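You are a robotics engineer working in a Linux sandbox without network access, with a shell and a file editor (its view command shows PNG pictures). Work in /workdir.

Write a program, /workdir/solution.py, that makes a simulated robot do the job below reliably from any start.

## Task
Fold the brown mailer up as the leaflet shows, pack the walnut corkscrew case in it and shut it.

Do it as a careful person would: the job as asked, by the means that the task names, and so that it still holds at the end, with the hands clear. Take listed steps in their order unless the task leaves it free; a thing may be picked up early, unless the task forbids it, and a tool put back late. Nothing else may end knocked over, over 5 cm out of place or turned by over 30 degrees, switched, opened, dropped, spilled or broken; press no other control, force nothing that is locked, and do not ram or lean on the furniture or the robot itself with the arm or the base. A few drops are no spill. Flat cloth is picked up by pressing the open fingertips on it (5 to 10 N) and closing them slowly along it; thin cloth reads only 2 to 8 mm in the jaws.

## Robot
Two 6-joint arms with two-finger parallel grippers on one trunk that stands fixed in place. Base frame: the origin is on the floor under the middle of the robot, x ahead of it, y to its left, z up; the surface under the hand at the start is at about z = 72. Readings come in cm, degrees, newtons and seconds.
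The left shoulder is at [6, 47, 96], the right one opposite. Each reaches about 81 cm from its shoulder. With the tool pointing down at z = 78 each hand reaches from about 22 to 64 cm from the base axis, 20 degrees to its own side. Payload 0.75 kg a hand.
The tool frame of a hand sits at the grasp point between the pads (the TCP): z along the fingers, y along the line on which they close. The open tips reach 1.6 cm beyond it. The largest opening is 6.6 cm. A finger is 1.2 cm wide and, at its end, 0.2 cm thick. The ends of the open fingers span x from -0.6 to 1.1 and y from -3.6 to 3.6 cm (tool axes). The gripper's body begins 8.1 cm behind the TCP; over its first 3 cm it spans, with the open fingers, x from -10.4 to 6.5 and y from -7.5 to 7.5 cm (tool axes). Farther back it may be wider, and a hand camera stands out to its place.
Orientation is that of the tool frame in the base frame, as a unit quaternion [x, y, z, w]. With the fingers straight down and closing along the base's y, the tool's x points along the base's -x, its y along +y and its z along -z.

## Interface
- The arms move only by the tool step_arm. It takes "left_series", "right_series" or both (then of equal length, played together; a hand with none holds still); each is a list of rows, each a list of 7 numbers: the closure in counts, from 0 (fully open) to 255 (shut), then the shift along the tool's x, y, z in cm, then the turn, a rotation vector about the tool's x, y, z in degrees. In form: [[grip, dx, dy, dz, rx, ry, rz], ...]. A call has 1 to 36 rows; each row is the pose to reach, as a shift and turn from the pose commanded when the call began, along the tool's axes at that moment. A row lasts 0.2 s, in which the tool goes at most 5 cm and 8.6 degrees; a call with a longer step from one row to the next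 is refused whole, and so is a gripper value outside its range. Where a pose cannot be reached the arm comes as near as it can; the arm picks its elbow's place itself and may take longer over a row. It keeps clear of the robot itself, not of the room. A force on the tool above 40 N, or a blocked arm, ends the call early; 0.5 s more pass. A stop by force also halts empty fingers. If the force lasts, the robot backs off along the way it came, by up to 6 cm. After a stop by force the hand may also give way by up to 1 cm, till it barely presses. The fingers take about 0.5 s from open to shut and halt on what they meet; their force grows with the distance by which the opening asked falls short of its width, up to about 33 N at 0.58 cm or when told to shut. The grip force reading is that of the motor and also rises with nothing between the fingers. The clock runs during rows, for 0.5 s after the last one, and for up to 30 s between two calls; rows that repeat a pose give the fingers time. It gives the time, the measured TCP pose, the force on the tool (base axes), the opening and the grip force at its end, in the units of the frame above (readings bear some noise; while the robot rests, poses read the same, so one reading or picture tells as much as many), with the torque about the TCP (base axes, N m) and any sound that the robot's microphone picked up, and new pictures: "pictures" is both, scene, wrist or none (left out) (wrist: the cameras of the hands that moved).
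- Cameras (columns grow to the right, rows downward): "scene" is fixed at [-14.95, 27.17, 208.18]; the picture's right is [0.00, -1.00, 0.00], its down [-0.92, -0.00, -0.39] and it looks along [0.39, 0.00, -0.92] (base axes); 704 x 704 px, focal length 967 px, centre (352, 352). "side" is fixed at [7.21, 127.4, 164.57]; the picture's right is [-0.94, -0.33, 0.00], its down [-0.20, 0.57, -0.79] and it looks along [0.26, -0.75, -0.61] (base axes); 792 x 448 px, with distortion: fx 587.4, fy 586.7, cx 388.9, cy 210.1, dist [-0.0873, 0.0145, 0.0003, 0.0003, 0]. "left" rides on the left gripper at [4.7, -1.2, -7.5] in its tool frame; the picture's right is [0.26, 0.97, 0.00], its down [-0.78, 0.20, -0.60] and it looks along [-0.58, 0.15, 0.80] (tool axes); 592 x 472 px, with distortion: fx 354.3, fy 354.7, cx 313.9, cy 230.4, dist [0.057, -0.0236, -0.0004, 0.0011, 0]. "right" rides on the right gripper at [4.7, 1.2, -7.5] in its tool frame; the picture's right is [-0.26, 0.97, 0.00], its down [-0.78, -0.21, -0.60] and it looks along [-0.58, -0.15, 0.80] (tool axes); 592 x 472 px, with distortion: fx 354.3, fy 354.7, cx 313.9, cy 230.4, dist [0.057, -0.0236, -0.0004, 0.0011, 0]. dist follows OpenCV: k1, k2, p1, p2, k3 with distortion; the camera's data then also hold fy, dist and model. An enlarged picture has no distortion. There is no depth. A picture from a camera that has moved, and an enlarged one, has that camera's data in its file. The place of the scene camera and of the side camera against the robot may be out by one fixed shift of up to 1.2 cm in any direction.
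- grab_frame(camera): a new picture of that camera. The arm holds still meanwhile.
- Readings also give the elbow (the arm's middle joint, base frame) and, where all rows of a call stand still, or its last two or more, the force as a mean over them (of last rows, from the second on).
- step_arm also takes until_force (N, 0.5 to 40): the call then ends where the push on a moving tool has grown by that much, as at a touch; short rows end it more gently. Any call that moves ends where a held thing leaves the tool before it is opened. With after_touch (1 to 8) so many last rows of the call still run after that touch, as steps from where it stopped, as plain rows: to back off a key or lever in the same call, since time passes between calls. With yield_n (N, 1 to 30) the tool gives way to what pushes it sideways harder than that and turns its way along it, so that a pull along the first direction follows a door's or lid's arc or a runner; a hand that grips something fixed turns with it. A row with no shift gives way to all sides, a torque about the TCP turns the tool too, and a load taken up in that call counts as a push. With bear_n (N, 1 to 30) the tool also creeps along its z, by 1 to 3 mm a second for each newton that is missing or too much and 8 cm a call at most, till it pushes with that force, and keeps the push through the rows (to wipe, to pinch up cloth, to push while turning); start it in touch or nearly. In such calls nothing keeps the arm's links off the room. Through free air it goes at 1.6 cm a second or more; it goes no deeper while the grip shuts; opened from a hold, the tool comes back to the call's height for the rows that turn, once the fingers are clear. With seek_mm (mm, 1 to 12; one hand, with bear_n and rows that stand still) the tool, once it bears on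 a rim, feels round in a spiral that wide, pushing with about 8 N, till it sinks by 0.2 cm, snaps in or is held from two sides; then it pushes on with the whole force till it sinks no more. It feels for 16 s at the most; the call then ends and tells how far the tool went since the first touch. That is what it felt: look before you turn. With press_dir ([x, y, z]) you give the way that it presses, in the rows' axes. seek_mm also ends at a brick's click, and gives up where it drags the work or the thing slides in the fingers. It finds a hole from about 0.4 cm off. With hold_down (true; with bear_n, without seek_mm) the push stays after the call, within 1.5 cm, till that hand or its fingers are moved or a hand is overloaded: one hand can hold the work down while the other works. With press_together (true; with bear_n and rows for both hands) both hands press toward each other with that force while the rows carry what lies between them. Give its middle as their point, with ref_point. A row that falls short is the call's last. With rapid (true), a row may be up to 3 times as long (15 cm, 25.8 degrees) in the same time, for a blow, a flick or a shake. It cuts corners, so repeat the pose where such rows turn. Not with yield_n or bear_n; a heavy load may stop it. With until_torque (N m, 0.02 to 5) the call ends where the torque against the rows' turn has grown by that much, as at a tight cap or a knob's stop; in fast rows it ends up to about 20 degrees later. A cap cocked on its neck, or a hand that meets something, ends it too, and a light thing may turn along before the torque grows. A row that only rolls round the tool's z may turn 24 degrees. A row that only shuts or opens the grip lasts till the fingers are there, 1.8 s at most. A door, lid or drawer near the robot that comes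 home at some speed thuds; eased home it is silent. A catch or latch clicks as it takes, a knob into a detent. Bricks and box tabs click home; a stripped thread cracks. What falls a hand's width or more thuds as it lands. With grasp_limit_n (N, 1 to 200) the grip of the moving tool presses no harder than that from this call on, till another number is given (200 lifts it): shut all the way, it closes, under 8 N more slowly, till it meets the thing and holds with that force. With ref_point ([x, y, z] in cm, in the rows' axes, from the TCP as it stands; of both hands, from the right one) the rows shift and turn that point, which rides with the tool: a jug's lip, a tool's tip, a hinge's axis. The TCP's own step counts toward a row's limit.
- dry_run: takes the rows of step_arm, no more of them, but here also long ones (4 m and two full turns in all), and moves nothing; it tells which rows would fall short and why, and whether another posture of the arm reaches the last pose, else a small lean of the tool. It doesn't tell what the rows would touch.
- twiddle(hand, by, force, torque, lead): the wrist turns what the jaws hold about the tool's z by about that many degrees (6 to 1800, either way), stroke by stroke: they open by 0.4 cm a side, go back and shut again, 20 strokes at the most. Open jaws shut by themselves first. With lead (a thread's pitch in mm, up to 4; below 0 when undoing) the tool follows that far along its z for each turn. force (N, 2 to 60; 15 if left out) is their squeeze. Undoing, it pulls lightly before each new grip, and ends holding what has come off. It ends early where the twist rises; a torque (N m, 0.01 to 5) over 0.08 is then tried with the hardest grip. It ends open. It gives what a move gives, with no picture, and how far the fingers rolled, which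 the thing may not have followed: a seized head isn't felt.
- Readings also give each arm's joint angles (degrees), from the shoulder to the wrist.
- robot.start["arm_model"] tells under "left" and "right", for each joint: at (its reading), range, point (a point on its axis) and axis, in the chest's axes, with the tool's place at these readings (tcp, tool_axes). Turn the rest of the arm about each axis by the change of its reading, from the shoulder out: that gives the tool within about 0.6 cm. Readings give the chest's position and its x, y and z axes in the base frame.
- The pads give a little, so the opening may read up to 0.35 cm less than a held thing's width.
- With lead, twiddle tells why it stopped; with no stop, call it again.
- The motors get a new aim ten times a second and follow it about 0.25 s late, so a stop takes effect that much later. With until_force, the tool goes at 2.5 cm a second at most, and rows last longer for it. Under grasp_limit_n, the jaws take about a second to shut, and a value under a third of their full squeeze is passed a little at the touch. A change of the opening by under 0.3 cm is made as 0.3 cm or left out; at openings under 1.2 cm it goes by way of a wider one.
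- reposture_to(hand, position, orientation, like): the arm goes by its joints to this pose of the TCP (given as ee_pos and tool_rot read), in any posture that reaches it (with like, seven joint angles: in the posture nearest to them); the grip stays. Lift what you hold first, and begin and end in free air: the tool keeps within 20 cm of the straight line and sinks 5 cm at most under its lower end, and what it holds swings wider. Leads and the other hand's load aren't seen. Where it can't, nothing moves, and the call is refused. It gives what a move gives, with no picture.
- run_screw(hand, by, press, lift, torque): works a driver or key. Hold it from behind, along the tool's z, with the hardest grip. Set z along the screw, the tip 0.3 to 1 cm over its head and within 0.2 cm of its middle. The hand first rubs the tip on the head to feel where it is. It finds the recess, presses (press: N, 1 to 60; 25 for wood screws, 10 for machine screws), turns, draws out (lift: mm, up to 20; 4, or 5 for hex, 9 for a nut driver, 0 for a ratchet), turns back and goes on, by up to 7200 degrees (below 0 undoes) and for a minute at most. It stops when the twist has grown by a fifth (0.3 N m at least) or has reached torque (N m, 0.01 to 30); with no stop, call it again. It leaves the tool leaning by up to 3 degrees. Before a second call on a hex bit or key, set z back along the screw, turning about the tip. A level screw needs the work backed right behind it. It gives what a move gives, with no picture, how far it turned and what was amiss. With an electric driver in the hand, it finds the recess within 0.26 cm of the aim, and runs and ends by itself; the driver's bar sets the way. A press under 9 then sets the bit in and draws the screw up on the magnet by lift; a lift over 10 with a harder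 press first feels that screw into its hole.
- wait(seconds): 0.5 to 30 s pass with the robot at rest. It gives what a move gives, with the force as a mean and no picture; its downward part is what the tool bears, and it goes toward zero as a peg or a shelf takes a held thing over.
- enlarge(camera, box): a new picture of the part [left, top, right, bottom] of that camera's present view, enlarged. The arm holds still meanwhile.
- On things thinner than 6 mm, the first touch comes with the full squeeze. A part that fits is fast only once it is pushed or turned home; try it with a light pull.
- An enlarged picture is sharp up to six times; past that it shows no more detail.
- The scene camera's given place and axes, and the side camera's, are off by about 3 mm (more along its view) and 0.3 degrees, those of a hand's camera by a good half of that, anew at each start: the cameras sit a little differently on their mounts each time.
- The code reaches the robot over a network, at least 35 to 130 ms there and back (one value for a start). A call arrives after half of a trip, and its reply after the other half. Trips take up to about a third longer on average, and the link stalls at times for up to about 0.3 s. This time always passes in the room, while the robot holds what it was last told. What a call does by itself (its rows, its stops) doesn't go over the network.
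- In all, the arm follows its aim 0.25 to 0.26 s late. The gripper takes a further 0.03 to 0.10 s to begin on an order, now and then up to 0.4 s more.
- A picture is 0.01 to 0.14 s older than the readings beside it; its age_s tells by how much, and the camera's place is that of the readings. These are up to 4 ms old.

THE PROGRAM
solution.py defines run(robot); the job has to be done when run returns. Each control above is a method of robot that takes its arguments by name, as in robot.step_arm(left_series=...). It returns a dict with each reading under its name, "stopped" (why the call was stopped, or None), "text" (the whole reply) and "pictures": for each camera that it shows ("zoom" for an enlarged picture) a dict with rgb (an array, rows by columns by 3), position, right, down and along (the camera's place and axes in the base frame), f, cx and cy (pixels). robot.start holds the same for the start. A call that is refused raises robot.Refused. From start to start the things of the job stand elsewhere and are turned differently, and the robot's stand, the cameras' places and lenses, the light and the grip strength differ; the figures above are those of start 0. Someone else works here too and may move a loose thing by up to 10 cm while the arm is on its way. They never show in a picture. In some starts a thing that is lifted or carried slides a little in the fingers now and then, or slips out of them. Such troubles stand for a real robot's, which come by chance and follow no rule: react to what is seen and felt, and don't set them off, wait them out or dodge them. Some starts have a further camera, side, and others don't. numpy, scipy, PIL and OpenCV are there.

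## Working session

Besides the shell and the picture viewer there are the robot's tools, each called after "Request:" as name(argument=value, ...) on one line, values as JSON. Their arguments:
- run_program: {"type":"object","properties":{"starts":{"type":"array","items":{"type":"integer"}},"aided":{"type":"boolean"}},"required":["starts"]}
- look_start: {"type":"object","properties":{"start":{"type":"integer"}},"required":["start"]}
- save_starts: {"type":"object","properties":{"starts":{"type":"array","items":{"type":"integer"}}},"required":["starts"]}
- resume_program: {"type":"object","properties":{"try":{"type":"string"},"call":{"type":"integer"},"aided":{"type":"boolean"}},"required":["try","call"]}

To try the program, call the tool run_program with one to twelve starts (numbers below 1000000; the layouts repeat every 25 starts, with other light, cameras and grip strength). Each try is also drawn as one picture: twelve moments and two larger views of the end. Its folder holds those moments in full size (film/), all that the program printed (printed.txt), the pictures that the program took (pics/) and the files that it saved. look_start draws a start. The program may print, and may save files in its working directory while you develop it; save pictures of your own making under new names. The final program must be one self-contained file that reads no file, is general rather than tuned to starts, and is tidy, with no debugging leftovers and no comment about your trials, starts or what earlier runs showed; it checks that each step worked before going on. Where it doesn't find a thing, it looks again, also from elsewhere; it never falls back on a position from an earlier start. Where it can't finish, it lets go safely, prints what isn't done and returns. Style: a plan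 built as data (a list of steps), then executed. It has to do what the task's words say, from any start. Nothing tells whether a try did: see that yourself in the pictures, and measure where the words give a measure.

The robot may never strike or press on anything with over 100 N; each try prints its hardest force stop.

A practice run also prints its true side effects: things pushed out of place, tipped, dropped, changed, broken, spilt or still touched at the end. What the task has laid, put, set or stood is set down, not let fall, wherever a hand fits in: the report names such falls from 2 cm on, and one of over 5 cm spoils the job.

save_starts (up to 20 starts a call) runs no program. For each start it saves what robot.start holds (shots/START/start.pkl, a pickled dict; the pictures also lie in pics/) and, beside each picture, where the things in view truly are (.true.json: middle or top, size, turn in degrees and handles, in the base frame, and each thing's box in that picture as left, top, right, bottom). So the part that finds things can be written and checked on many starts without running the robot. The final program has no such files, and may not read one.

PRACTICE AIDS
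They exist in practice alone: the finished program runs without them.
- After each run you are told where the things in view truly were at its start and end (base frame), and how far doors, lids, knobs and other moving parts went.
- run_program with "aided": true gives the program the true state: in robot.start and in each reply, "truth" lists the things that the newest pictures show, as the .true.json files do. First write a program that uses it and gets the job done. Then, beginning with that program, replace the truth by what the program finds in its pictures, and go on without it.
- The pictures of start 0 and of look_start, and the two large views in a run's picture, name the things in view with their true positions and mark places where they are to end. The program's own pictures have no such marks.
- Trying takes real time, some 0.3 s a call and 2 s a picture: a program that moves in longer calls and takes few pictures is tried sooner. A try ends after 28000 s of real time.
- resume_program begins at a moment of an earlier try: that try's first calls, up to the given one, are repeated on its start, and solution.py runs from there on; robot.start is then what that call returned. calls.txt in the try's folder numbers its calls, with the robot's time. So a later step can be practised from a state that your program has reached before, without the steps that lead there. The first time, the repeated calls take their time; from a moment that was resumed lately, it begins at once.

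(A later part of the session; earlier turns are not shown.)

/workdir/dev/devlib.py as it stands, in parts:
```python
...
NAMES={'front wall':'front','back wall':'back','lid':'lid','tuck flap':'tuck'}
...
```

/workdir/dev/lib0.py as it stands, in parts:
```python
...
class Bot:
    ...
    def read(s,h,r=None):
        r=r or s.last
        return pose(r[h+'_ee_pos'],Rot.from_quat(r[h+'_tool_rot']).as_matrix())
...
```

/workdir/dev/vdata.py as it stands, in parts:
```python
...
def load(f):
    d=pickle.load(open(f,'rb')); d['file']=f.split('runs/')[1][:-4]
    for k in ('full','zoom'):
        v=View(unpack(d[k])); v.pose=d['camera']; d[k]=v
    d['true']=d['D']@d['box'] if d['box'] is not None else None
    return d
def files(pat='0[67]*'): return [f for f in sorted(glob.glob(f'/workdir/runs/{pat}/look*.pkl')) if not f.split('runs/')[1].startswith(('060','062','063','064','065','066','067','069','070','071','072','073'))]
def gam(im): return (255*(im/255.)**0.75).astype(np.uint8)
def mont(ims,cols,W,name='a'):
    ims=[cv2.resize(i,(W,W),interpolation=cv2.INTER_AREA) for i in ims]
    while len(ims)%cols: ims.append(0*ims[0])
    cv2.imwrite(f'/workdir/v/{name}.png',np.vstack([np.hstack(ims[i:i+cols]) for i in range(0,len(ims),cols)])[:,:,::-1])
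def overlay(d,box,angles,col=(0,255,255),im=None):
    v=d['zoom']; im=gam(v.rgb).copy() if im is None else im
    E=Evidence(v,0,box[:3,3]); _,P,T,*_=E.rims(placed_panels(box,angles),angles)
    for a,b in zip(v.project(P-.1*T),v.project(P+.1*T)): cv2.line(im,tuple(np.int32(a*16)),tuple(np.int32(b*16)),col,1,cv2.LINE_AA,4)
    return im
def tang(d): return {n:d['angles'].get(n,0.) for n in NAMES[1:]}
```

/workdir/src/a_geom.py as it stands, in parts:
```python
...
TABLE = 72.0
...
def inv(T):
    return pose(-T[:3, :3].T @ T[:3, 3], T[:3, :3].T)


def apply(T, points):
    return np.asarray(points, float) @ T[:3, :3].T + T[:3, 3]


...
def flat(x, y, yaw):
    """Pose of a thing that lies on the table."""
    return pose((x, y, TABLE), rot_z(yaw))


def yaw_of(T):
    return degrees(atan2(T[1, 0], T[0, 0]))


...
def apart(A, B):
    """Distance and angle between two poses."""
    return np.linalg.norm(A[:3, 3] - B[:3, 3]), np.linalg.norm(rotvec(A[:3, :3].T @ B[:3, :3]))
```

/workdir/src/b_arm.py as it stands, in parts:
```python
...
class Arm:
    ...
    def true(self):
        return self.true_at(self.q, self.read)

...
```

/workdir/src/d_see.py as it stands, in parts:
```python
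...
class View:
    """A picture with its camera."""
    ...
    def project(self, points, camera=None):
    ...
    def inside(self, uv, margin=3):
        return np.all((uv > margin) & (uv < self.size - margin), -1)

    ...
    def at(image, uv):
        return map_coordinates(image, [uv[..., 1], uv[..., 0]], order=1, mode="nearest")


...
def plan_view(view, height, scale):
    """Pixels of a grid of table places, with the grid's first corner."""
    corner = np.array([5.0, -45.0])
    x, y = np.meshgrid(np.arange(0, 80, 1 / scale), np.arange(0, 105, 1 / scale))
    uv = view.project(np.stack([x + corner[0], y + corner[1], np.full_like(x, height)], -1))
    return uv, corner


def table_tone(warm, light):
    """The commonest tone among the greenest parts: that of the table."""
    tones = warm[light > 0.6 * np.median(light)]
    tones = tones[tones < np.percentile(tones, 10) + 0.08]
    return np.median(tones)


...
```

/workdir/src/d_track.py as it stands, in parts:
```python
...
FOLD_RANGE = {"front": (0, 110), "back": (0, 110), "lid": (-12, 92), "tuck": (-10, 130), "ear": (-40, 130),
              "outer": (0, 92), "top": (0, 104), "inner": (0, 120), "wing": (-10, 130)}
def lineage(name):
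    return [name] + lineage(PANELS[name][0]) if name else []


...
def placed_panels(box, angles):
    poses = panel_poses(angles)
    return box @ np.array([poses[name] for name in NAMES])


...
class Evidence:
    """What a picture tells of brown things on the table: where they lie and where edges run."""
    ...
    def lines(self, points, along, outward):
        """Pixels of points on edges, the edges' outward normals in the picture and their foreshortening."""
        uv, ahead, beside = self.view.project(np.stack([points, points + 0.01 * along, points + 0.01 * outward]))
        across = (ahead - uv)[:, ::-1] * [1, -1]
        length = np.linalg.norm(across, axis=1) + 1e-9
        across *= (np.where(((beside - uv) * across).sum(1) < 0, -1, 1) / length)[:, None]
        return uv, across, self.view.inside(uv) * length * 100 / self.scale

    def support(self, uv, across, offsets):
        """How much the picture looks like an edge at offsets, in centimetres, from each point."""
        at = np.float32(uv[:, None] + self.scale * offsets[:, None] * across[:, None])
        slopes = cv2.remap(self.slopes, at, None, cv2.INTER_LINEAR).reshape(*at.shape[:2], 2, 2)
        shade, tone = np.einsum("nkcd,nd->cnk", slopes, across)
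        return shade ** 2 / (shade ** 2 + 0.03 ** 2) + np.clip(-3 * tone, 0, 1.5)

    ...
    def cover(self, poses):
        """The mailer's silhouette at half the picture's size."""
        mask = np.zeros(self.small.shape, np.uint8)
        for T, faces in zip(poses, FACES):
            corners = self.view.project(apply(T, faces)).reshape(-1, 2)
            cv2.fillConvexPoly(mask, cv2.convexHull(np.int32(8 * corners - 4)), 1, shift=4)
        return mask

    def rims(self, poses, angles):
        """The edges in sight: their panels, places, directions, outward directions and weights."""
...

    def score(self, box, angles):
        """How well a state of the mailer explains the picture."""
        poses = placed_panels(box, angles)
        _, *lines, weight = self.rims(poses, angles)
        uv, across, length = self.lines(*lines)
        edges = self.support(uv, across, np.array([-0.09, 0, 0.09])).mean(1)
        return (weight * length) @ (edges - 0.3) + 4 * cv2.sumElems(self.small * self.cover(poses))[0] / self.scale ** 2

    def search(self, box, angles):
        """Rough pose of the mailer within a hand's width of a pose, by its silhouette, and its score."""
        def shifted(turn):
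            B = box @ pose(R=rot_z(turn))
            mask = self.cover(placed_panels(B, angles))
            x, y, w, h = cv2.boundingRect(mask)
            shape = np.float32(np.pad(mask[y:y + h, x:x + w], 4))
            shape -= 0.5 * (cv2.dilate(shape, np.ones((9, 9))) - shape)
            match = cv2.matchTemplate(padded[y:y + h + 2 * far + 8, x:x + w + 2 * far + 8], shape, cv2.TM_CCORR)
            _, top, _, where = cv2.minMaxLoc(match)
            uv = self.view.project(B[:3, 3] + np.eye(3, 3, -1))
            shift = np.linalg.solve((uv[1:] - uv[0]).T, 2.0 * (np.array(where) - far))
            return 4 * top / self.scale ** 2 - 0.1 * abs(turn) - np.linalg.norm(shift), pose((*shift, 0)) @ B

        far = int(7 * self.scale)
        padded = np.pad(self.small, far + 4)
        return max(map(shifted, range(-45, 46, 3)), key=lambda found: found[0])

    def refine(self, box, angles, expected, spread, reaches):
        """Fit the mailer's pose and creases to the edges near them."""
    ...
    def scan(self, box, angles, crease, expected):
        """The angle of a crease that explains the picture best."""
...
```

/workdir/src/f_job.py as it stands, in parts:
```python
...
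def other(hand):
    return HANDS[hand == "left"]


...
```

```bash
cd /workdir && cat src/b_arm.py src/c_room.py
```

```text
# ---------------------------------------------------------------- the arms

STIFFNESS = 100 * np.array([70, 300, 260, 20, 40, 15])      # of the joints, in N cm for each radian


class Arm:
    """Kinematics of one arm, with the errors of its readings."""

    load = np.zeros((0, 3))     # points of what the hand carries, in the tool's frame

    def __init__(self, hand, start):
        model = start["arm_model"][hand]
        point = np.array(model["point"]) + start["chest position"]
        self.hand, self.side = hand, SIDE[hand]
        self.shoulder = point[1]
        upper = point[3] - point[1]
        self.upper = np.linalg.norm(upper)
        self.crook = degrees(acos(upper[2] / self.upper)) * np.sign(upper[0]) - model["at"][1]
        self.fore = np.linalg.norm(point[5] - point[3])
        self.tool = np.linalg.norm(np.array(model["tcp"]) + start["chest position"] - point[5])
        self.range = np.delete(model["range"], 2, 0) + [2.0, -2.0]
        self.offset = np.zeros(6)       # true joint angles less the readings
        self.shift = np.zeros(3)        # true place of the shoulder less the nominal one
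        self.mount = np.zeros(6)        # error of the hand camera's mount
        self.take(start)
        self.commanded = self.read.copy()
        self.goal = self.q.copy()       # readings that the last move aimed at
        self.drag = np.zeros(6)         # the way that each joint last moved
        self.lag = np.array([0.11, 0.65, 0.43, 0.16, 0.23, 0.16])   # degrees by which friction holds each joint back
        self.sag = np.array([0, 0.03, -0.04, 0, 0.08, 0])           # degrees by which each rests off its command
        self.opening = OPEN             # the opening last asked for
        self.braced = False             # while the hand holds the work down, its joints are not led anew

    def take(self, reply):
        self.read = pose(reply[self.hand + "_ee_pos"], Rotation.from_quat(reply[self.hand + "_tool_rot"]).as_matrix())
        self.q = np.delete(reply[self.hand + "_joint angles"], 2).astype(float)
        self.gap = reply[self.hand + "_finger_gap"]
        self.force = np.array(reply[self.hand + "_wrist_force"])

    def links(self, q):
        """Elbow, wrist and tool pose at nominal joint angles."""
        waist = rot_z(self.side * q[0])
        fore = waist @ rot_y(q[1] + q[2])
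        R = fore @ rot_z(self.side * q[3]) @ rot_y(q[4]) @ rot_z(self.side * q[5])
        elbow = self.shoulder + self.upper * (waist @ rot_y(q[1] + self.crook))[:, 2]
        wrist = elbow + self.fore * fore[:, 2]
        return elbow, wrist, pose(wrist + self.tool * R[:, 2], R)

    def forward(self, q):
        return self.links(q)[2]

    def true_at(self, q, read=None):
        """Where the tool truly is at these readings."""
        T = pose(self.shift) @ self.forward(q + self.offset)
        return T if read is None else T @ inv(self.forward(q)) @ read

    def true(self):
        return self.true_at(self.q, self.read)

    def loaded(self, T, force):
        """The pose to ask for so that the fingertips, held at T, push with a force."""
        q = self.reach(T)
        tip = apply(T, TIP)
        levers = np.array([apply(self.true_at(q + 0.01 * e), TIP) - tip for e in np.eye(6)]) / radians(0.01)
        return self.true_at(q + np.degrees(levers @ force / STIFFNESS))

    def lead(self, q):
        """Joint angles to ask for so that the arm comes to rest at q; the shoulder's share grows with the reach."""
        _, wrist, T = self.links(q)
        extra = (np.linalg.norm(((wrist + T[:3, 3]) / 2 - self.shoulder)[:2]) - 35) * np.eye(6)[1]
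        return q + (self.lag + 0.0105 * extra) * self.drag - self.sag - 0.028 * extra

    def learn(self):
        """Put the miss at the end of a move through free air down to friction and sag."""
        q = self.solve(self.true())
        if q is not None and abs(self.q[4]) > 12:
            miss = np.clip(q - self.goal, -0.8, 0.8)
            self.sag = self.sag + 0.5 * miss
            self.lag = np.clip(self.lag - 0.08 * miss * self.drag, 0.05, 1.3)

    def joints(self, T):
        """Readings at which the tool is truly at T or stretched towards it, whatever the joints' ranges."""
        w = T[:3, 3] - self.tool * T[:3, 2] - self.shoulder - self.shift
        d = np.clip(np.linalg.norm(w), 12, self.upper + self.fore - 0.1)
        heading, drop = degrees(atan2(w[1], w[0])), degrees(atan2(hypot(w[0], w[1]), w[2]))
        lift = drop - degrees(acos((self.upper ** 2 + d * d - self.fore ** 2) / (2 * self.upper * d))) - self.crook
        fore = drop + degrees(acos((self.fore ** 2 + d * d - self.upper ** 2) / (2 * self.fore * d)))
        M = (rot_z(heading) @ rot_y(fore)).T @ T[:3, :3]
        return np.array([self.side * heading, lift, fore - lift, self.side * degrees(atan2(M[1, 2], M[0, 2])),
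                         degrees(acos(np.clip(M[2, 2], -1, 1))), self.side * degrees(atan2(M[2, 1], -M[2, 0]))]) - self.offset

    def bounds(self):
        """The joints' ranges, short of a straight elbow."""
        low, high = self.range.T.copy()
        low[2] = self.crook + 19 - self.offset[2]
        return low, high

    def solve(self, T):
        """Readings at which the tool is truly at T, or None where it is out of reach."""
        q, (low, high) = self.joints(T), self.bounds()
        return q if np.all(q > low) and np.all(q < high) else None

    def reach(self, T):
        """Readings for a pose; at the end of the arm's range the hand leans a little about its fingertips."""
        def miss(q):
            E = inv(T) @ self.true_at(q)
            return np.r_[100 * (apply(E, TIP) - TIP), rotvec(E[:3, :3])]

        q = self.solve(T)
        if q is None:
            fit = least_squares(miss, np.clip(self.joints(T), *self.bounds()), bounds=self.bounds(), max_nfev=30)
            q, self.leant = fit.x, np.linalg.norm(fit.fun)
            if self.leant > 12:
                raise Failed(f"the {self.hand} hand cannot reach {np.round(T[:3, 3], 1)}")
        return q


class Rig:
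    """Both arms."""

    clicks = 0      # how many have been heard

    def __init__(self, robot):
        self.robot = robot
        self.arms = {h: Arm(h, robot.start) for h in HANDS}
        self.reply = robot.start

    def take(self, reply):
        self.reply = reply
        self.clicks += "click" in reply["text"]
        for arm in self.arms.values():
            arm.take(reply)
        return reply

    def swing_path(self, hand, corners):
        """Joint readings, one set a row, along straight lines in joint space."""
        arm = self.arms[hand]
        path = [arm.goal]
        for q in corners:
            start = path[-1]
            fine = [arm.forward(start + s * (q - start)) for s in np.linspace(0, 1, 13)]
            far, turn = 12 * np.max([apart(A, B) for A, B in zip(fine, fine[1:])], 0)
            n = max(2, int(np.ceil(max(far / 4.2, turn / 7.2, np.abs(q - start).max() / 10))))
            path += [start + (q - start) * i / n for i in range(1, n + 1)]
        return path[1:]

    @staticmethod
    def bridge(start, row):
        """As many rows as it takes to get from poses to a row."""
        n = 1 + int(max(np.max(np.divide(apart(start[h], T), (4.9, 8.4))) for h, (T, _) in row.items()))
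        return [{h: (blend(start[h], T, (k + 1) / n), gap) for h, (T, gap) in row.items()} for k in range(n)]

    def rows(self, paths, gaps):
        """For each row and hand the pose to command and the opening; each joint is led by its friction."""
        n = max(len(p) for p in paths.values())
        rows = [{h: (self.arms[h].commanded, self.arms[h].opening) for h in paths}]
        for i in range(n):
            last, row = rows[-1], {}
            for hand, path in paths.items():
                arm, q = self.arms[hand], path[min(i, len(path) - 1)]
                if not arm.braced:
                    arm.drag = np.clip(arm.drag + (q - arm.goal) / 0.15, -1, 1)
                if gaps.get(hand) is not None:
                    arm.opening = float(np.clip(np.broadcast_to(gaps[hand], n)[i], 0, OPEN))
                arm.goal = q
                row[hand] = arm.forward(arm.lead(q)), arm.opening
            rows += self.bridge({h: T for h, (T, _) in last.items()}, row)
        return rows[1:]

    def play(self, paths, gaps=None, free=False, **options):
        """Play joint paths together; gaps gives the jaws' opening row by row."""
        rows = self.rows(paths, gaps if isinstance(gaps, dict) else dict.fromkeys(paths, gaps))
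        while rows:
            series = {}
            for hand in paths:
                arm, part = self.arms[hand], [row[hand] for row in rows[:36]]
                steps = [(inv(arm.commanded) @ T, gap) for T, gap in part]
                series[hand + "_series"] = [[round(255 * (1 - gap / OPEN)), *map(float, T[:3, 3]), *map(float, rotvec(T[:3, :3]))]
                                            for T, gap in steps]
                arm.commanded = part[-1][0]
            self.take(self.robot.step_arm(**series, **options))
            why = self.cut_short()
            if "left the tool" in why and not any(len(self.arms[h].load) for h in paths):
                done = int(re.search(r"row (\d+)", why).group(1))
                for hand in paths:
                    self.arms[hand].commanded = self.arms[hand].read
                rows = self.bridge({h: self.arms[h].read for h in paths}, rows[done - 1]) + rows[done:]
                continue
            if why:
                for hand in paths:
                    arm = self.arms[hand]
                    arm.goal, arm.commanded, arm.drag = arm.q.copy(), arm.read.copy(), np.zeros(6)
                raise Failed(why)
            rows = rows[36:]
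        for hand in paths if free else ():
            self.arms[hand].learn()
        return True

    def move(self, ways, speed=12.0, gaps=None, spin=32.0, **options):
        """Move the hands together along straight lines through true poses; gaps: one opening, or one for each pose."""
        ways = {h: [self.arms[h].true_at(self.arms[h].goal)] + (w if isinstance(w, list) else [w]) for h, w in ways.items()}
        gaps = gaps if isinstance(gaps, dict) else dict.fromkeys(ways, gaps)
        stages = {h: np.r_[self.arms[h].opening, g] for h, g in gaps.items() if np.ndim(g)}
        paths, openings = {h: [self.arms[h].goal] for h in ways}, {h: [] for h in stages}
        for k in range(1, len(ways[min(ways)])):
            far, turn = np.max([apart(w[k - 1], w[k]) for w in ways.values()], 0)
            shut = max([abs(s[k] - s[k - 1]) for s in stages.values()], default=0)
            n = max(1, int(np.ceil(max(far / speed, turn / spin, shut / speed) / 0.2 - 0.05)))
            for hand, way in ways.items():
                for i in range(1, n + 1):
                    paths[hand].append(self.arms[hand].reach(blend(way[k - 1], way[k], i / n)))
            for hand, s in stages.items():
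                openings[hand] += list(np.linspace(s[k - 1], s[k], n + 1)[1:])
        return self.play({h: p[1:] for h, p in paths.items()}, {**gaps, **openings}, **options)

    def swing(self, goals, gap=None):
        """Move the hands through free air to true poses."""
        return self.play({h: self.swing_path(h, [self.arms[h].reach(T)]) for h, T in goals.items()}, gap, free=True)

    def rest(self, hands, rows=1, gap=None, **options):
        return self.play({h: [self.arms[h].goal] * rows for h in hands}, gap, **options)

    def withdraw(self, hand, back):
        """From wherever a hand has been stopped, open it a little and draw it up, and back by a share of that."""
        arm = self.arms[hand]
        grip, up = round(255 * (1 - min(arm.gap + 1.5, OPEN) / OPEN)), arm.commanded[2, :3]
        relief = inv(arm.commanded) @ arm.read
        rows = [[grip, *map(float, relief[:3, 3] + s * (up - [0, 0, back])), 0, 0, 0] for s in (0, 0, 0, 0.3, 0.7, 1.5, 2.5, 3.5, 4.5)]
        self.take(self.robot.step_arm(**{hand + "_series": rows}, grasp_limit_n=200))
        arm.commanded = arm.read.copy() if self.cut_short() else arm.commanded @ pose(rows[-1][1:4])
        arm.goal, arm.drag, arm.opening = arm.q.copy(), np.zeros(6), OPEN * (1 - grip / 255)
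        return not self.cut_short()

    def cut_short(self):
        return self.reply["stopped"] or ("a pose was out of reach" if "out of reach" in self.reply["text"] else "")

    def settle(self, hand):
        """Make the robot's commanded pose that of the last move again."""
        arm = self.arms[hand]
        turn = Rotation.from_matrix(arm.commanded[:3, :3]).as_quat()
        self.take(self.robot.reposture_to(hand=hand, position=arm.commanded[:3, 3].tolist(), orientation=turn.tolist(),
                                          like=np.insert(arm.goal, 2, 0).tolist()))


# ---------------------------------------------------------------- ways through free air

def block(low, high, step=1.3):
    """Points on the faces of a box."""
    grid = np.stack(np.meshgrid(*[np.linspace(a, b, max(2, int((b - a) / step) + 2)) for a, b in zip(low, high)]), -1)
    grid = grid.reshape(-1, 3)
    return grid[((grid == low) | (grid == high)).any(1)]


def sheet(outline, step=0.7):
    """Points all over a panel."""
    corners = np.float32(outline)
    grid = np.stack(np.meshgrid(*[np.arange(a, b, step) for a, b in zip(corners.min(0), corners.max(0))]), -1).reshape(-1, 2)
    inner = [p for p in grid if cv2.pointPolygonTest(corners, tuple(map(float, p)), False) > 0]
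    rim = [a + (b - a) * s for a, b in zip(corners, np.roll(corners, -1, 0))
           for s in np.arange(0, 1, step / np.linalg.norm(b - a))]
    return np.c_[np.array(inner + rim), np.full(len(inner + rim), CARD / 2)]


SHEETS = {name: sheet(panel[3]) for name, panel in PANELS.items()}
GRIPPER = np.vstack([block((-3, -7.5, -11), (3.5, 7.5, -8.1)), block((-4, -4, -24), (4, 4, -11), 2.5),
                     block((-11.5, -2.8, -14), (-3, 2.8, -8.5), 1.8), block((3, -3, -10), (6.5, 3, -6.5), 1.8)])
FINGER = np.array([(0.25 + x * min(0.55 + 0.26 * d, 2.5), y * min(0.2 + 0.36 * d, 2.8), 1.6 - d)
                   for d in np.arange(0, 9.7, 0.8) for x in (-1, 0, 1) for y in (0, 1)])


CASE_POINTS = block((-6.25, -2.4, 0), (6.25, 2.4, 2.8), 1.0)


def hand_points(gap):
    finger = FINGER + (0, gap / 2, 0)
    return np.vstack([GRIPPER, finger, finger * (1, -1, 1)])


def card_points(angles):
    poses = panel_poses(angles)
    return np.vstack([apply(poses[name], points) for name, points in SHEETS.items()])


def find_route(arm, goal, gap, obstacles, room=2.0):
    """Joint readings of the corners of a short way to a goal that keeps the hand clear of obstacles, table and trunk."""
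    shape, tree = np.vstack([hand_points(gap), arm.load]), cKDTree(obstacles)

    def clearance(q):
        P = apply(arm.true_at(q), shape)
        trunk = np.hypot(np.maximum(P[:, 0] - 16.5, 0), np.maximum(P[:, 2] - 89.5, 0))
        return min(tree.query(P, distance_upper_bound=room)[0].min(), P[:, 2].min() - TABLE, trunk.min(), room)

    def length(a, b):
        far, turn = apart(places[a], places[b])
        return far + 0.3 * max(turn, 0.7 * np.abs(nodes[a] - nodes[b]).max())

    def margin(a, b):
        if (a, b) not in margins:
            steps = np.linspace(0, 1, int(length(a, b) / 1.3) + 3)[1:-1 if b == 1 else None]
            margins[a, b] = 0.0
            for s in steps:
                wanted = min(room, (ends[0] + 0.15 * s * length(a, b)) if a == 0 else room,
                             (ends[1] + 0.15 * (1 - s) * length(a, b)) if b == 1 else room)
                margins[a, b] = min(margins[a, b], clearance(nodes[a] + s * (nodes[b] - nodes[a])) - wanted)
        return margins[a, b]

    nodes, margins = [arm.goal, goal], {}
    ends, places = [clearance(q) - 0.1 for q in nodes], [arm.true_at(q) for q in nodes]
    if margin(0, 1) == 0:
        return [goal]
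    groups = [[], [], []]
    for group, T in zip(groups, (places[0], arm.true_at((arm.goal + goal) / 2), places[1])):
        for shift in [(x, -arm.side * y, z) for x in (0, -5, 5) for y in (0, 6, 14) for z in (0, 5, 11, 18)]:
            q = arm.solve(pose(shift) @ T)
            if q is not None and q[4] > 10 and clearance(q) == room:
                group.append(len(nodes))
                nodes.append(q)
                places.append(pose(shift) @ T)
    routes = [(0, k, 1) for k in range(2, len(nodes))] + [(0, a, b, 1) for a in groups[0] for b in groups[2]] + [(0, 1)]
    routes.sort(key=lambda r: sum(length(a, b) + 2 for a, b in zip(r, r[1:])))
    best, least = (0, 1), margin(0, 1)
    for route in routes:
        legs = sorted(zip(route, route[1:]), key=lambda leg: (leg not in margins, min(leg)))
        if all(margin(*leg) > least for leg in legs):
            best, least = route, min(margin(*leg) for leg in legs)
        if least == 0 or len(margins) > 250:
            break
    return [nodes[k] for k in best[1:]]
```

```bash
cd /workdir && cat > dev/vstat.py <<'E'
exec(open('/workdir/dev/vdata.py').read())
from collections import defaultdict
S=defaultdict(lambda:defaultdict(list)); N=Counter()
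for f in files():
    d=pickle.load(open(f,'rb'))
    if d['before'][0] is None or d['box'] is None: continue
    st=re.sub(' (left|right)','',d['step']); st=re.sub(' (for|of) .*','',st); N[st]+=1
    h='left' if 'left' in d['step'] else 'right'
    for n in d['shown']:
        e=d['angles'][n]-d['before'][1][n]
        if abs(e)>6: S[st][n.replace(h,'same').replace(other(h),'oth')].append(round(e))
    far,turn=apart(d['D']@d['box'],d['before'][0]); S[st]['move'].append((far,turn))
for st in N:
    m=np.array(S[st].pop('move')); print(st,N[st],'move',m.max(0).round(0),{k:(len(v),min(v),max(v)) for k,v in S[st].items()})
E
python3 dev/vstat.py
```

```text
calibrate the arm 96 move [0. 1.] {}
move the case out 27 move [0. 1.] {}
set the mailer square 153 move [ 9. 37.] {'same outer': (3, -49, -7), 'lid': (4, 8, 26), 'same front ear': (2, -19, -14), 'same back ear': (3, -15, -6), 'front': (3, -87, -80), 'back': (4, -13, 9), 'same wing': (1, 40, 40), 'oth wing': (1, 9, 9)}
feel the table with the hand 44 move [0. 1.] {}
loosen the front wall 33 move [ 7. 10.] {'front': (1, -20, -20)}
raise the front wall 28 move [7. 4.] {'oth front ear': (15, -39, -7), 'same front ear': (13, -39, -7), 'lid': (1, 7, 7), 'back': (2, -38, -22), 'front': (5, -87, 10)}
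lift the lid 21 move [0. 1.] {'back': (1, -10, -10)}
raise the back wall 23 move [ 7. 20.] {'oth back ear': (18, -16, -7), 'lid': (18, 7, 26), 'back': (1, 23, 23), 'same back ear': (9, -16, -13)}
fold in the back ear 31 move [0. 1.] {'same back ear': (7, 6, 10), 'back': (10, -12, -7)}
fold in the front ear 30 move [0. 1.] {'same front ear': (24, 7, 13), 'back': (1, -9, -9)}
raise the outer wall 25 move [1. 2.] {'oth top': (1, -7, -7), 'oth inner': (1, 6, 6), 'back': (3, 7, 11), 'same top': (3, -18, 7), 'same outer': (1, 14, 14)}
roll in the inner wall 40 move [1. 3.] {'same top': (26, -52, 22), 'same inner': (24, -51, 9), 'same outer': (4, -38, -11), 'same front ear': (17, -10, 6), 'same back ear': (2, -7, -7)}
calibrate the arm at the place 36 move [0. 1.] {}
set the back wall upright 10 move [0. 1.] {'back': (7, 10, 13)}
pack the case 11 move [0. 3.] {'lid': (10, -9, -7)}
fold the wing 20 move [1. 3.] {}
fold the tuck flap 10 move [1. 5.] {'lid': (2, 7, 7)}
close the lid 11 move [2. 4.] {'tuck': (2, -22, -18), 'lid': (1, -34, -34)}
press the lid home 3 move [3. 3.] {'tuck': (1, -8, -8)}
```

```bash
cd /workdir && cat > dev/vdrv.py <<'E'
exec(open('/workdir/dev/vdata.py').read())
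def tone_near(view, box):
    x,y=np.meshgrid(np.arange(-30,31,1.0),np.arange(-25,36,1.0))
    uv=view.project(apply(box,np.stack([x,y,0*x],-1))); uv=uv[view.inside(uv)]
    return table_tone(view.at(view.warm,uv),view.at(view.light,uv))
def spreads(hoped, creases):
    out={}
    for n in NAMES[1:]:
        lies = all(hoped[k]<3 for k in lineage(n)[:-1])
        out[n]=25. if n in creases else 0.5 if lies else 5. if n in('front','back','lid') or 'ear' in n else 3.
    return out
def read(E, box, seed, hoped, creases):
    spread=spreads(hoped,creases); angles={n:seed[n] for n in NAMES[1:]}
    box,angles=E.refine(box,angles,angles,{n:min(s,6) for n,s in spread.items()},(0.8,0.5))
    for c in creases: angles=E.scan(box,angles,c,hoped[c])
    box,angles=E.refine(box,angles,hoped,spread,(0.5,0.3,0.2))
    return E.score(box,angles),box,angles
def look(d, box, hoped, seen, creases):
    tone=tone_near(d['full'],box); F=Evidence(d['full'],tone,box[:3,3]); Z=Evidence(d['zoom'],tone,box[:3,3])
    creases=list(creases)+[c for c in ('back','lid') if c not in creases and hoped['back']>20]
    seeds=[hoped]+([seen] if max(abs(seen[n]-hoped[n]) for n in NAMES[1:])>15 else [])
    res=[]
    for s in seeds:
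        m,B=F.search(box,s); res.append(read(Z,B,s,hoped,creases))
    return max(res,key=lambda r:r[0]),Z
def errs(d,B,A):
    E=inv(d['true'])@B
    return np.r_[E[:2,3],yaw_of(E)],{n:A[n]-d['angles'][n] for n in d['shown']}
SH={n:(''.join(w[0] for w in n.split()) if ' ' in n else {'front':'F','back':'B'}.get(n,n)) for n in NAMES}
def one_run(run):
    out=[]; prev=None
    for f in files(run):
        d=load(f)
        if d['before'][0] is None or d['true'] is None: prev=d; continue
        box,hoped,_=d['before']; seen={n:0. for n in NAMES}
        if prev: seen.update(prev['angles'])
        prev=d
        if max(hoped.values())<5 and not d['creases']: continue
        t=time.time(); (s,B,A),Z=look(d,box,hoped,seen,d['creases'])
        out.append(dict(file=d['file'],step=d['step'],s=s,st=Z.score(d['true'],tang(d)),B=B,A=A,e=errs(d,B,A),t=time.time()-t,true=tang(d)))
    return out
if __name__=='__main__':
    from multiprocessing import Pool
    cv2.setNumThreads(1)
    runs=sorted({f.split('/')[3] for f in files(sys.argv[1] if len(sys.argv)>1 else '0[67]*')})
    with Pool(2) as p: R=sum(p.map(one_run,runs,1),[])
    pickle.dump(R,open('/workdir/v/R.pkl','wb'))
    print(len(R),'time',np.mean([r['t'] for r in R]))
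    e=np.array([r['e'][0] for r in R]); print('pose med',np.median(e,0),'90%',np.percentile(np.abs(e),90,0),'max',np.abs(e).max(0))
    for n in NAMES[1:]:
        v=np.array([r['e'][1][n] for r in R if n in r['e'][1] and abs(r['true'][n])>3]); print(SH[n],len(v),np.median(v).round(1),np.percentile(np.abs(v),[90,100]).round(0),end=' | ')
E
OMP_NUM_THREADS=1 python3 dev/vdrv.py '074*'
```

```text
155 time 0.7494455891270791
pose med [-0.02  0.01 -0.1 ] 90% [0.1  0.08 0.58] max [0.24 0.14 0.97]
F 153 -8.3 [13. 17.] | B 139 -0.2 [ 2. 13.] | lid 103 0.4 [ 2. 19.] | tuck 18 0.1 [ 7. 11.] | lfe 147 -0.0 [  3. 100.] | lbe 132 -0.0 [ 2. 15.] | lo 64 -0.0 [ 5. 11.] | lt 64 0.1 [ 5. 12.] | li 55 0.0 [ 4. 13.] | lw 30 -0.1 [ 2. 26.] | rfe 145 0.1 [ 3. 17.] | rbe 129 -0.0 [ 2. 15.] | ro 82 0.0 [3. 5.] | rt 83 0.1 [ 5. 12.] | ri 73 0.0 [ 2. 10.] | rw 34 0.0 [1. 1.] | 
```

```bash
cd /workdir && cat > dev/vshow.py <<'E'
exec(open('/workdir/dev/vdrv.py').read().split("if __name__")[0])
R=pickle.load(open('/workdir/v/R.pkl','rb'))
def bad(r,thr,skip=()): return {SH[n]:(round(r['true'][n]),round(r['A'][n])) for n,e in r['e'][1].items() if abs(e)>thr and n not in skip}
def show(sel,cols=2,W=560,crop=None,raw=False):
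    ims=[]
    for r in sel:
        d=load('/workdir/runs/'+r['file']+'.pkl')
        im=overlay(d,r['B'],r['A']); im0=gam(d['zoom'].rgb)
        if crop is not None:
            uv=d['zoom'].project(apply(d['true'],crop[0])); h=int(crop[1]*Evidence(d['zoom'],0,d['true'][:3,3]).scale); u,v=np.clip(np.int32(uv),h,704-h)
            im=im[v-h:v+h,u-h:u+h]; im0=im0[v-h:v+h,u-h:u+h]
        ims+=[im0,im] if raw else [im]
    mont(ims,cols,W)
if __name__=='__main__':
    thr=float(sys.argv[1]); skip=sys.argv[2].split(',') if len(sys.argv)>2 else ()
    for i,r in enumerate(R):
        b=bad(r,thr,skip)
        if b or np.any(np.abs(r['e'][0])>(.3,.3,1.5)): print(i,r['file'][:3]+r['file'][9:].replace('/look',':'),r['step'][:28],b,f"{r['s']-r['st']:.0f}",r['e'][0] if np.any(np.abs(r['e'][0])>(.3,.3,1.5)) else '')
E
python3 dev/vshow.py 11 front; python3 - <<'E'
exec(open('/workdir/dev/vshow.py').read().split("if __name__=='__main__':\n    thr")[0])
sel=[r for r in R if r['step']=='raise the front wall' and r['true']['front']>50]
print([(r['file'],round(r['true']['front']),round(r['A']['front'])) for r in sel])
show(sel[:2],2,500,((5,-5,2),7),True)
E
```

```text
0 07411:133 raise the front wall {'lfe': (-14, -2), 'rfe': (-14, -1)} 196 
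3 07411:183 raise the back wall {'rbe': (-14, -1)} -4 
14 07411:379 roll in the left inner wall {'li': (98, 85)} 58 
26 07412:239 raise the back wall {'B': (88, 101), 'lid': (9, -9), 'lbe': (-14, 1), 'rbe': (-14, 1)} 12 
46 07414:216 raise the front wall {'rfe': (-19, -2), 'lfe': (-19, -1)} 51 
49 07414:271 raise the back wall {'B': (88, 101), 'lid': (9, -10), 'lbe': (-13, 1), 'rbe': (-13, 1)} 62 
57 07414:420 roll in the right inner wall {'rt': (82, 94)} 48 
73 07416:153 raise the back wall {'rbe': (-15, -1), 'lbe': (-15, -3)} -29 
76 07416:200 fold in the left front ear {'lfe': (98, -1)} 82 
84 07416:352 roll in the left inner wall {'li': (99, 87)} 18 
88 07416:415 fold the left wing {'lw': (98, 72)} 22 
113 07421:118 raise the front wall {'lfe': (-15, -3), 'rfe': (-15, -2)} 57 
124 07421:315 roll in the right inner wall {'rt': (83, 94)} 83 
137 0748:157 raise the back wall {'lbe': (-15, -3), 'rbe': (-15, -1)} -5 
140 0748:204 fold in the left front ear {'lfe': (99, -1)} 81 
147 0748:337 raise the left outer wall {'lt': (29, 41)} 34 
152 0748:421 fold the left wing {'lw': (98, 79)} 24 
154 0748:462 close the lid {'tuck': (88, 99)} 39 
[('074_start11/look133', 87, 74), ('074_start12/look184', 86, 79), ('074_start14/look216', 89, 79), ('074_start16/look100', 84, 69), ('074_start20/look140', 87, 75), ('074_start21/look118', 88, 78), ('074_start8/look102', 86, 70)]
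```

View /workdir/v/a.png

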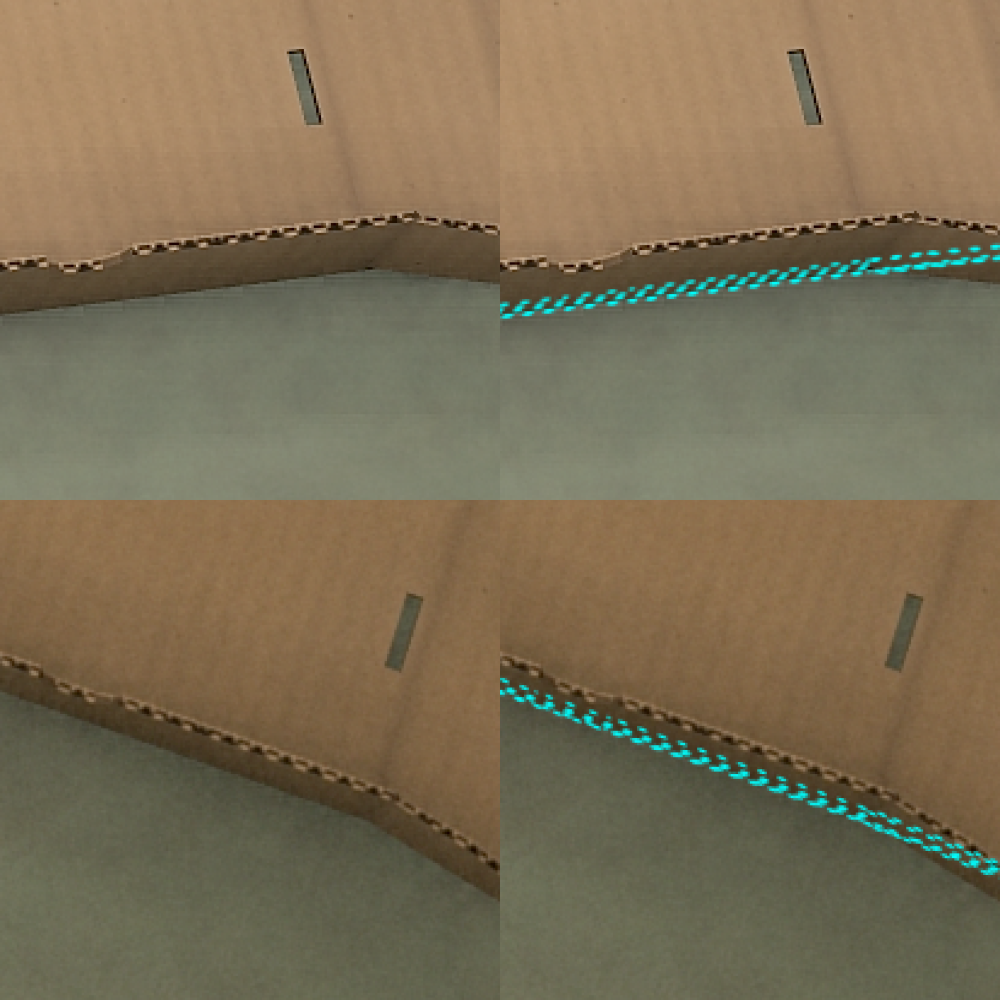

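```bash
cd /workdir && cat dev/ed.py | head -30; python3 - <<'E'
import re
p='/workdir/src/d_track.py'; s=open(p).read()
old=s[s.index("    def score(self, box, angles):"):s.index("    def search(self, box, angles):")]
new='''    def crowding(self, uv, across, length):
        """How many edges fall on the same line of the picture at each point."""
        a, b = cKDTree(uv).query_pairs(0.55 * self.scale, output_type="ndarray").T
        step, alike = (uv[b] - uv[a]) / self.scale, (across[a] * across[b]).sum(1) ** 8
        beside = np.abs((step * across[a]).sum(1))
        ahead = np.sqrt(np.maximum((step ** 2).sum(1) - beside ** 2, 0))
        shared = alike * np.exp(-0.5 * (beside / 0.14) ** 2) * np.maximum(1 - ahead / (0.275 * (length[a] + length[b]) + 1e-6), 0)
        return 1 + np.bincount(np.r_[a, b], np.tile(shared, 2), len(uv))

    def score(self, box, angles):
        """How well a state of the mailer explains the picture."""
        poses = placed_panels(box, angles)
        _, *lines, weight = self.rims(poses, angles)
        uv, across, length = self.lines(*lines)
        edges = self.support(uv, across, np.array([-0.09, 0, 0.09])).mean(1)
        area = 4 * cv2.sumElems(self.small * self.cover(poses))[0] / self.scale ** 2
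        return (weight * length / self.crowding(uv, across, length)) @ (edges - 0.3) + area

'''
open(p,'w').write(s.replace(old,new))
E
cat > dev/vprof.py <<'E'
exec(open('/workdir/dev/vdrv.py').read().split("def one_run")[0])
# at the true state (pose refined), where does each scan end?
def one_run(run):
    out=[]
    for f in files(run):
        d=load(f)
        if d['before'][0] is None or d['true'] is None or not d['creases']: continue
        A=tang(d); B=d['true']; Z=Evidence(d['zoom'],tone_near(d['full'],B),B[:3,3])
        B,_=Z.refine(B,A,A,{n:.1 for n in A},(0.3,0.2))
        for c in d['creases']:
            if c not in d['shown']: continue
            low,high=FOLD_RANGE[c.split()[-1]]; g=np.arange(low,high+1,2.); s=np.array([Z.score(B,{**A,c:a}) for a in g])
            near=np.abs(g-A[c])<8
            out.append((c.replace('left ','').replace('right ',''),d['file'],A[c],g[s.argmax()],s[near].max()-s[~near].max(),c))
    return out
from multiprocessing import Pool
cv2.setNumThreads(1)
runs=sorted({f.split('/')[3] for f in files(sys.argv[1])})
with Pool(2) as p: R=sum(p.map(one_run,runs,1),[])
for c in dict.fromkeys(r[0] for r in R):
    S=[r for r in R if r[0]==c]; e=np.array([r[3]-r[2] for r in S]); m=np.array([r[4] for r in S])
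    print(c,len(S),'med',np.median(e).round(1),'margin',np.percentile(m,[10,50]).round(1),[(r[1][:3]+r[1][9:].replace('/look',':'),round(r[2]),round(r[3]),round(r[4],1)) for r in S if abs(r[3]-r[2])>7][:7],sum(np.abs(e)>7))
E
OMP_NUM_THREADS=1 python3 dev/vprof.py '0[67]*' | sed 's/np.float64//g'
```

```text
import re
class Src:
    def __init__(s,p): s.p=p; s.t=open(p).read()
    def put(s,name,text,indent='    '):
        m=re.search(r'\n'+indent+r'(@staticmethod\n'+indent+r')?def '+name+r'\(.*?(?=\n\n'+indent+r'(@staticmethod|def )|\n\n\n|\n*\Z)',s.t,re.S); assert m,name
        s.t=s.t[:m.start()]+('\n'+text.strip('\n') if text else '')+s.t[m.end():]
        s.t=s.t.replace('\n\n\n    def','\n\n    def'); return s
    def rep(s,a,b,n=1):
        assert a in s.t,a; s.t=s.t.replace(a,b) if n==0 else s.t.replace(a,b,n); return s
    def save(s): open(s.p,'w').write(s.t)
front 33 med -0.1 margin [16.2 27.6] [] 0
lid 60 med 0.6 margin [-167.1   59.1] [('0611:135', 1, 46, (-123.3)), ('0611:151', 9, 82, (-277.3)), ('06113:149', 8, 92, (-157.2)), ('06117:224', 8, 62, (-227.4)), ('06122:171', 9, 92, (-244.1)), ('0613:139', 26, 92, (-175.5)), ('06813:172', 24, 92, (-170.9))] 12
back ear 22 med -0.5 margin [-0.   2.7] [('06122:197', 93, 54, (-3.8)), ('0687:222', 93, 112, (-0.4)), ('07420:223', 93, 110, (-0.1))] 3
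front ear 26 med -0.6 margin [1.1 3.1] [('06117:295', 97, 78, (-1.0))] 1
top 62 med 0.3 margin [-8.5  4.8] [('0611:241', 36, 90, (-49.4)), ('0611:266', 38, 48, (-11.1)), ('0611:283', 38, 48, (-8.9)), ('0611:300', 43, 98, (-4.4)), ('06113:239', 35, 84, (-40.0)), ('06113:264', 38, 96, (-18.9)), ('06113:281', 38, 96, (-19.1))] 19
inner 38 med 0.4 margin [-5.9  1.6] [('0611:266', 70, 82, (-8.9)), ('0611:283', 70, 82, (-7.3)), ('06113:264', 70, 84, (-8.4)), ('06113:281', 70, 84, (-8.1)), ('06122:286', 69, 78, (-5.0)), ('06122:303', 69, 78, (-5.3)), ('0616:341', 35, 50, (-1.5))] 16
back 30 med -0.0 margin [ 61.8 101.9] [] 0
outer 48 med 0.0 margin [17.7 30.2] [] 0
wing 20 med 0.1 margin [2.  4.3] [] 0
tuck 20 med -0.8 margin [-5.4  2.6] [('06810:464', 50, 88, (-5.6)), ('0687:522', 82, -4, (-6.5)), ('0687:534', 82, -8, (-5.3))] 3
```

```bash
cd /workdir && cat > dev/vtrue.py <<'E'
exec(open('/workdir/dev/vdata.py').read())
def fn(k): return f'/workdir/runs/{k[:3]}_start{k[3:].split(":")[0]}/look{k.split(":")[1]}.pkl'
ims=[]
for k in sys.argv[3:]:
    d=load(fn(k)); ims.append(overlay(d,d['true'],tang(d))); print(k,d['step'],d['tilt'],[n for n in NAMES[1:] if n not in d['shown']])
mont(ims,int(sys.argv[1]),int(sys.argv[2]))
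E
python3 dev/vtrue.py 3 400 0611:135 06813:172 0611:241 06113:264 0687:522 06810:464
```

```text
0611:135 lift the lid 0 ['back', 'tuck', 'right back ear', 'right outer', 'right wing']
06813:172 raise the back wall 0 ['front', 'back', 'right front ear', 'right back ear', 'right outer']
0611:241 raise the right outer wall 0 ['front', 'back', 'right front ear', 'right back ear', 'right outer']
06113:264 roll in the right inner wall 0 ['front', 'back', 'right front ear', 'right back ear', 'right outer']
0687:522 close the lid 0 ['front', 'back', 'lid']
06810:464 fold the tuck flap 0 ['front', 'back', 'lid', 'left back ear', 'right front ear', 'right back ear', 'right outer', 'right top', 'right inner']
```

View /workdir/v/a.png

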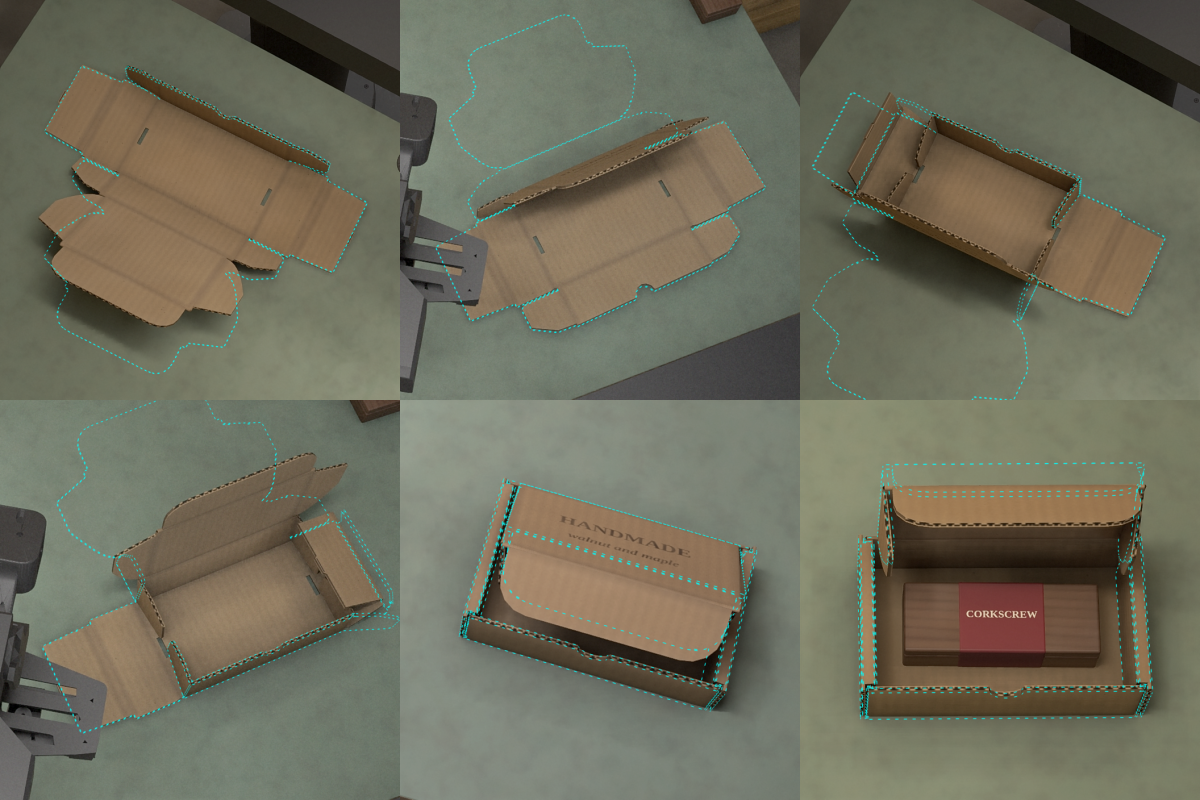

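```bash
cd /workdir && python3 - <<'E'
import glob,re
for f in sorted(glob.glob('runs/0[67]*/log.txt')):
    t=open(f).read()
    for m in re.finditer(r'# roll in the (\w+) inner.*?\n(.*?)=>(.*?)\n',t,re.S):
        h=m.group(1)[0]; body=m.group(2)
        print(f[5:8]+f[14:-8],h,'CLICK' if 'click' in body else '-','F' if 'FAIL' in body else '',' '.join(re.findall(r'\b'+h+r'[oti]=\S+',m.group(3))),end=' | ')
print()
E
grep -h click runs/074*/log.txt | cut -c1-120 | sort | uniq -c
```

```text
0600 r CLICK  ri=99 ro=90 rt=80 | 0600 l CLICK  li=99 lo=90 lt=80 | 06015 r CLICK  ri=99 ro=90 rt=80 | 06015 l CLICK  li=99 lo=90 lt=80 | 06015 r - F  | 06015 r - F rt=91 | 06015 r - F  | 0611 r -  ri=70 | 0611 r - F  | 0611 r - F ri=64 rt=43 | 0611 r - F  | 06113 r -  ri=70 rt=38 | 06113 r - F  | 06113 r - F  | 06113 r - F rt=42 | 06117 r -  ri=68 ro=52 rt=42 | 06117 r - F  | 06117 r - F ri=15 ro=41 rt=65 | 06117 r - F ri=7 rt=71 | 06122 r -  ri=69 rt=39 | 06122 r - F  | 06122 r - F  | 06122 r - F  | 0616 r -  ri=70 | 0616 r - F  | 0616 r - F ri=35 ro=41 rt=57 | 0616 r - F  | 06810 r CLICK   | 06810 l CLICK  li=99 lo=90 lt=80 | 06819 r CLICK  ri=97 ro=89 rt=82 | 06819 l CLICK  li=96 lo=89 lt=83 | 0687 r CLICK  ri=97 ro=89 rt=82 | 0687 l CLICK  li=99 lo=90 lt=80 | 07411 r CLICK  ri=98 ro=89 rt=82 | 07411 l CLICK  li=98 lo=90 lt=81 | 07412 r CLICK  ri=97 ro=89 rt=82 | 07412 l CLICK  li=97 lo=89 lt=82 | 07414 r CLICK  ri=97 ro=89 rt=82 | 07414 l CLICK  li=96 lo=89 lt=83 | 07416 r CLICK  ri=99 ro=90 rt=80 | 07416 l CLICK  li=99 lo=90 lt=80 | 07420 r CLICK  ri=96 ro=89 rt=83 | 07420 l CLICK  li=95 lo=89 lt=84 | 07421 r CLICK  ri=96 ro=89 rt=83 | 07421 l CLICK  li=98 lo=90 lt=81 | 0748 r CLICK  ri=98 ro=90 rt=81 | 0748 l CLICK  li=98 lo=90 lt=81 | 
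     14       TXT heard: click
```

```bash
cd /workdir && cat > dev/vcase0.py <<'E'
exec(open('/workdir/dev/vdata.py').read())
import json
ims=[]
for s in range(25):
    st=pickle.load(open(f'/workdir/shots/{s}/start.pkl','rb')); v=View(st['pictures']['scene'])
    tj=json.load(open(glob.glob(f'/workdir/shots/{s}/pics/*scene*.true.json')[0])); things=tj if isinstance(tj,list) else tj.get('things',tj)
    c=[t for t in things if 'walnut' in t['name']]
    if not c: print(s,'hidden'); continue
    c=c[0]; C=flat(*c['centre'][:2],c['yaw'])
    x,y=np.meshgrid(np.arange(-8,8,.1),np.arange(-4,4,.1)); uv=v.project(apply(C,np.stack([x,y,0*x+2.8],-1)))
    ims.append(cv2.remap(gam(v.rgb),np.float32(uv),None,cv2.INTER_CUBIC))
    uv2,_=plan_view(v,TABLE,1); ok=v.inside(uv2); tone=table_tone(v.at(v.warm,uv2)[ok],v.at(v.light,uv2)[ok])
    w=v.at(v.warm,uv)-tone; l=v.at(v.light,uv); g=v.at(v.green,uv)
    band=(abs(x)<1.8)&(abs(y)<1.9); ends=(abs(x)>3.2)&(abs(x)<5.7)&(abs(y)<1.9); ring=(abs(x)>7.2)
    print(s,'band',np.median(w[band]).round(2),'ends',np.median(w[ends]).round(2),'light',(np.array([np.median(l[band]),np.median(l[ends])])/np.median(l[ring])).round(2),end=' | ')
ims+=[0*ims[0]]*(-len(ims)%5)
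cv2.imwrite('/workdir/v/a.png',np.vstack([np.hstack(ims[i:i+5]) for i in range(0,len(ims),5)])[:,:,::-1])
E
python3 dev/vcase0.py
```

```text
0 band 1.02 ends 0.41 light [0.62 0.69] | 1 band 0.95 ends 0.39 light [0.64 0.7 ] | 2 band 1.02 ends 0.42 light [0.58 0.67] | 3 band 0.89 ends 0.31 light [1.12 1.05] | 4 band 0.99 ends 0.41 light [0.65 0.72] | 5 band 0.83 ends 0.35 light [1.02 1.11] | 6 band 0.53 ends 0.38 light [0.61 0.64] | 7 band 0.92 ends 0.39 light [0.63 0.66] | 8 band 0.97 ends 0.4 light [0.64 0.7 ] | 9 band 0.68 ends 0.39 light [0.71 0.73] | 10 band 1.06 ends 0.42 light [0.61 0.66] | 11 band 0.96 ends 0.41 light [0.61 0.64] | 12 band 0.12 ends 0.15 light [0.93 0.74] | 13 band 1.04 ends 0.41 light [0.6  0.69] | 14 band 0.73 ends 0.19 light [0.68 0.63] | 15 band 0.88 ends 0.39 light [0.67 0.7 ] | 16 band 1.01 ends 0.41 light [0.62 0.69] | 17 band 0.71 ends 0.32 light [0.76 0.81] | 18 band 1.01 ends 0.39 light [0.61 0.61] | 19 band 0.96 ends 0.4 light [0.62 0.67] | 20 band 0.14 ends 0.13 light [0.51 1.03] | 21 band 0.12 ends 0.12 light [0.94 0.92] | 22 band 0.84 ends 0.3 light [1.53 0.8 ] | 23 band 0.73 ends 0.33 light [0.76 0.82] | 24 band 0.84 ends 0.38 light [0.68 0.71] | 
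```

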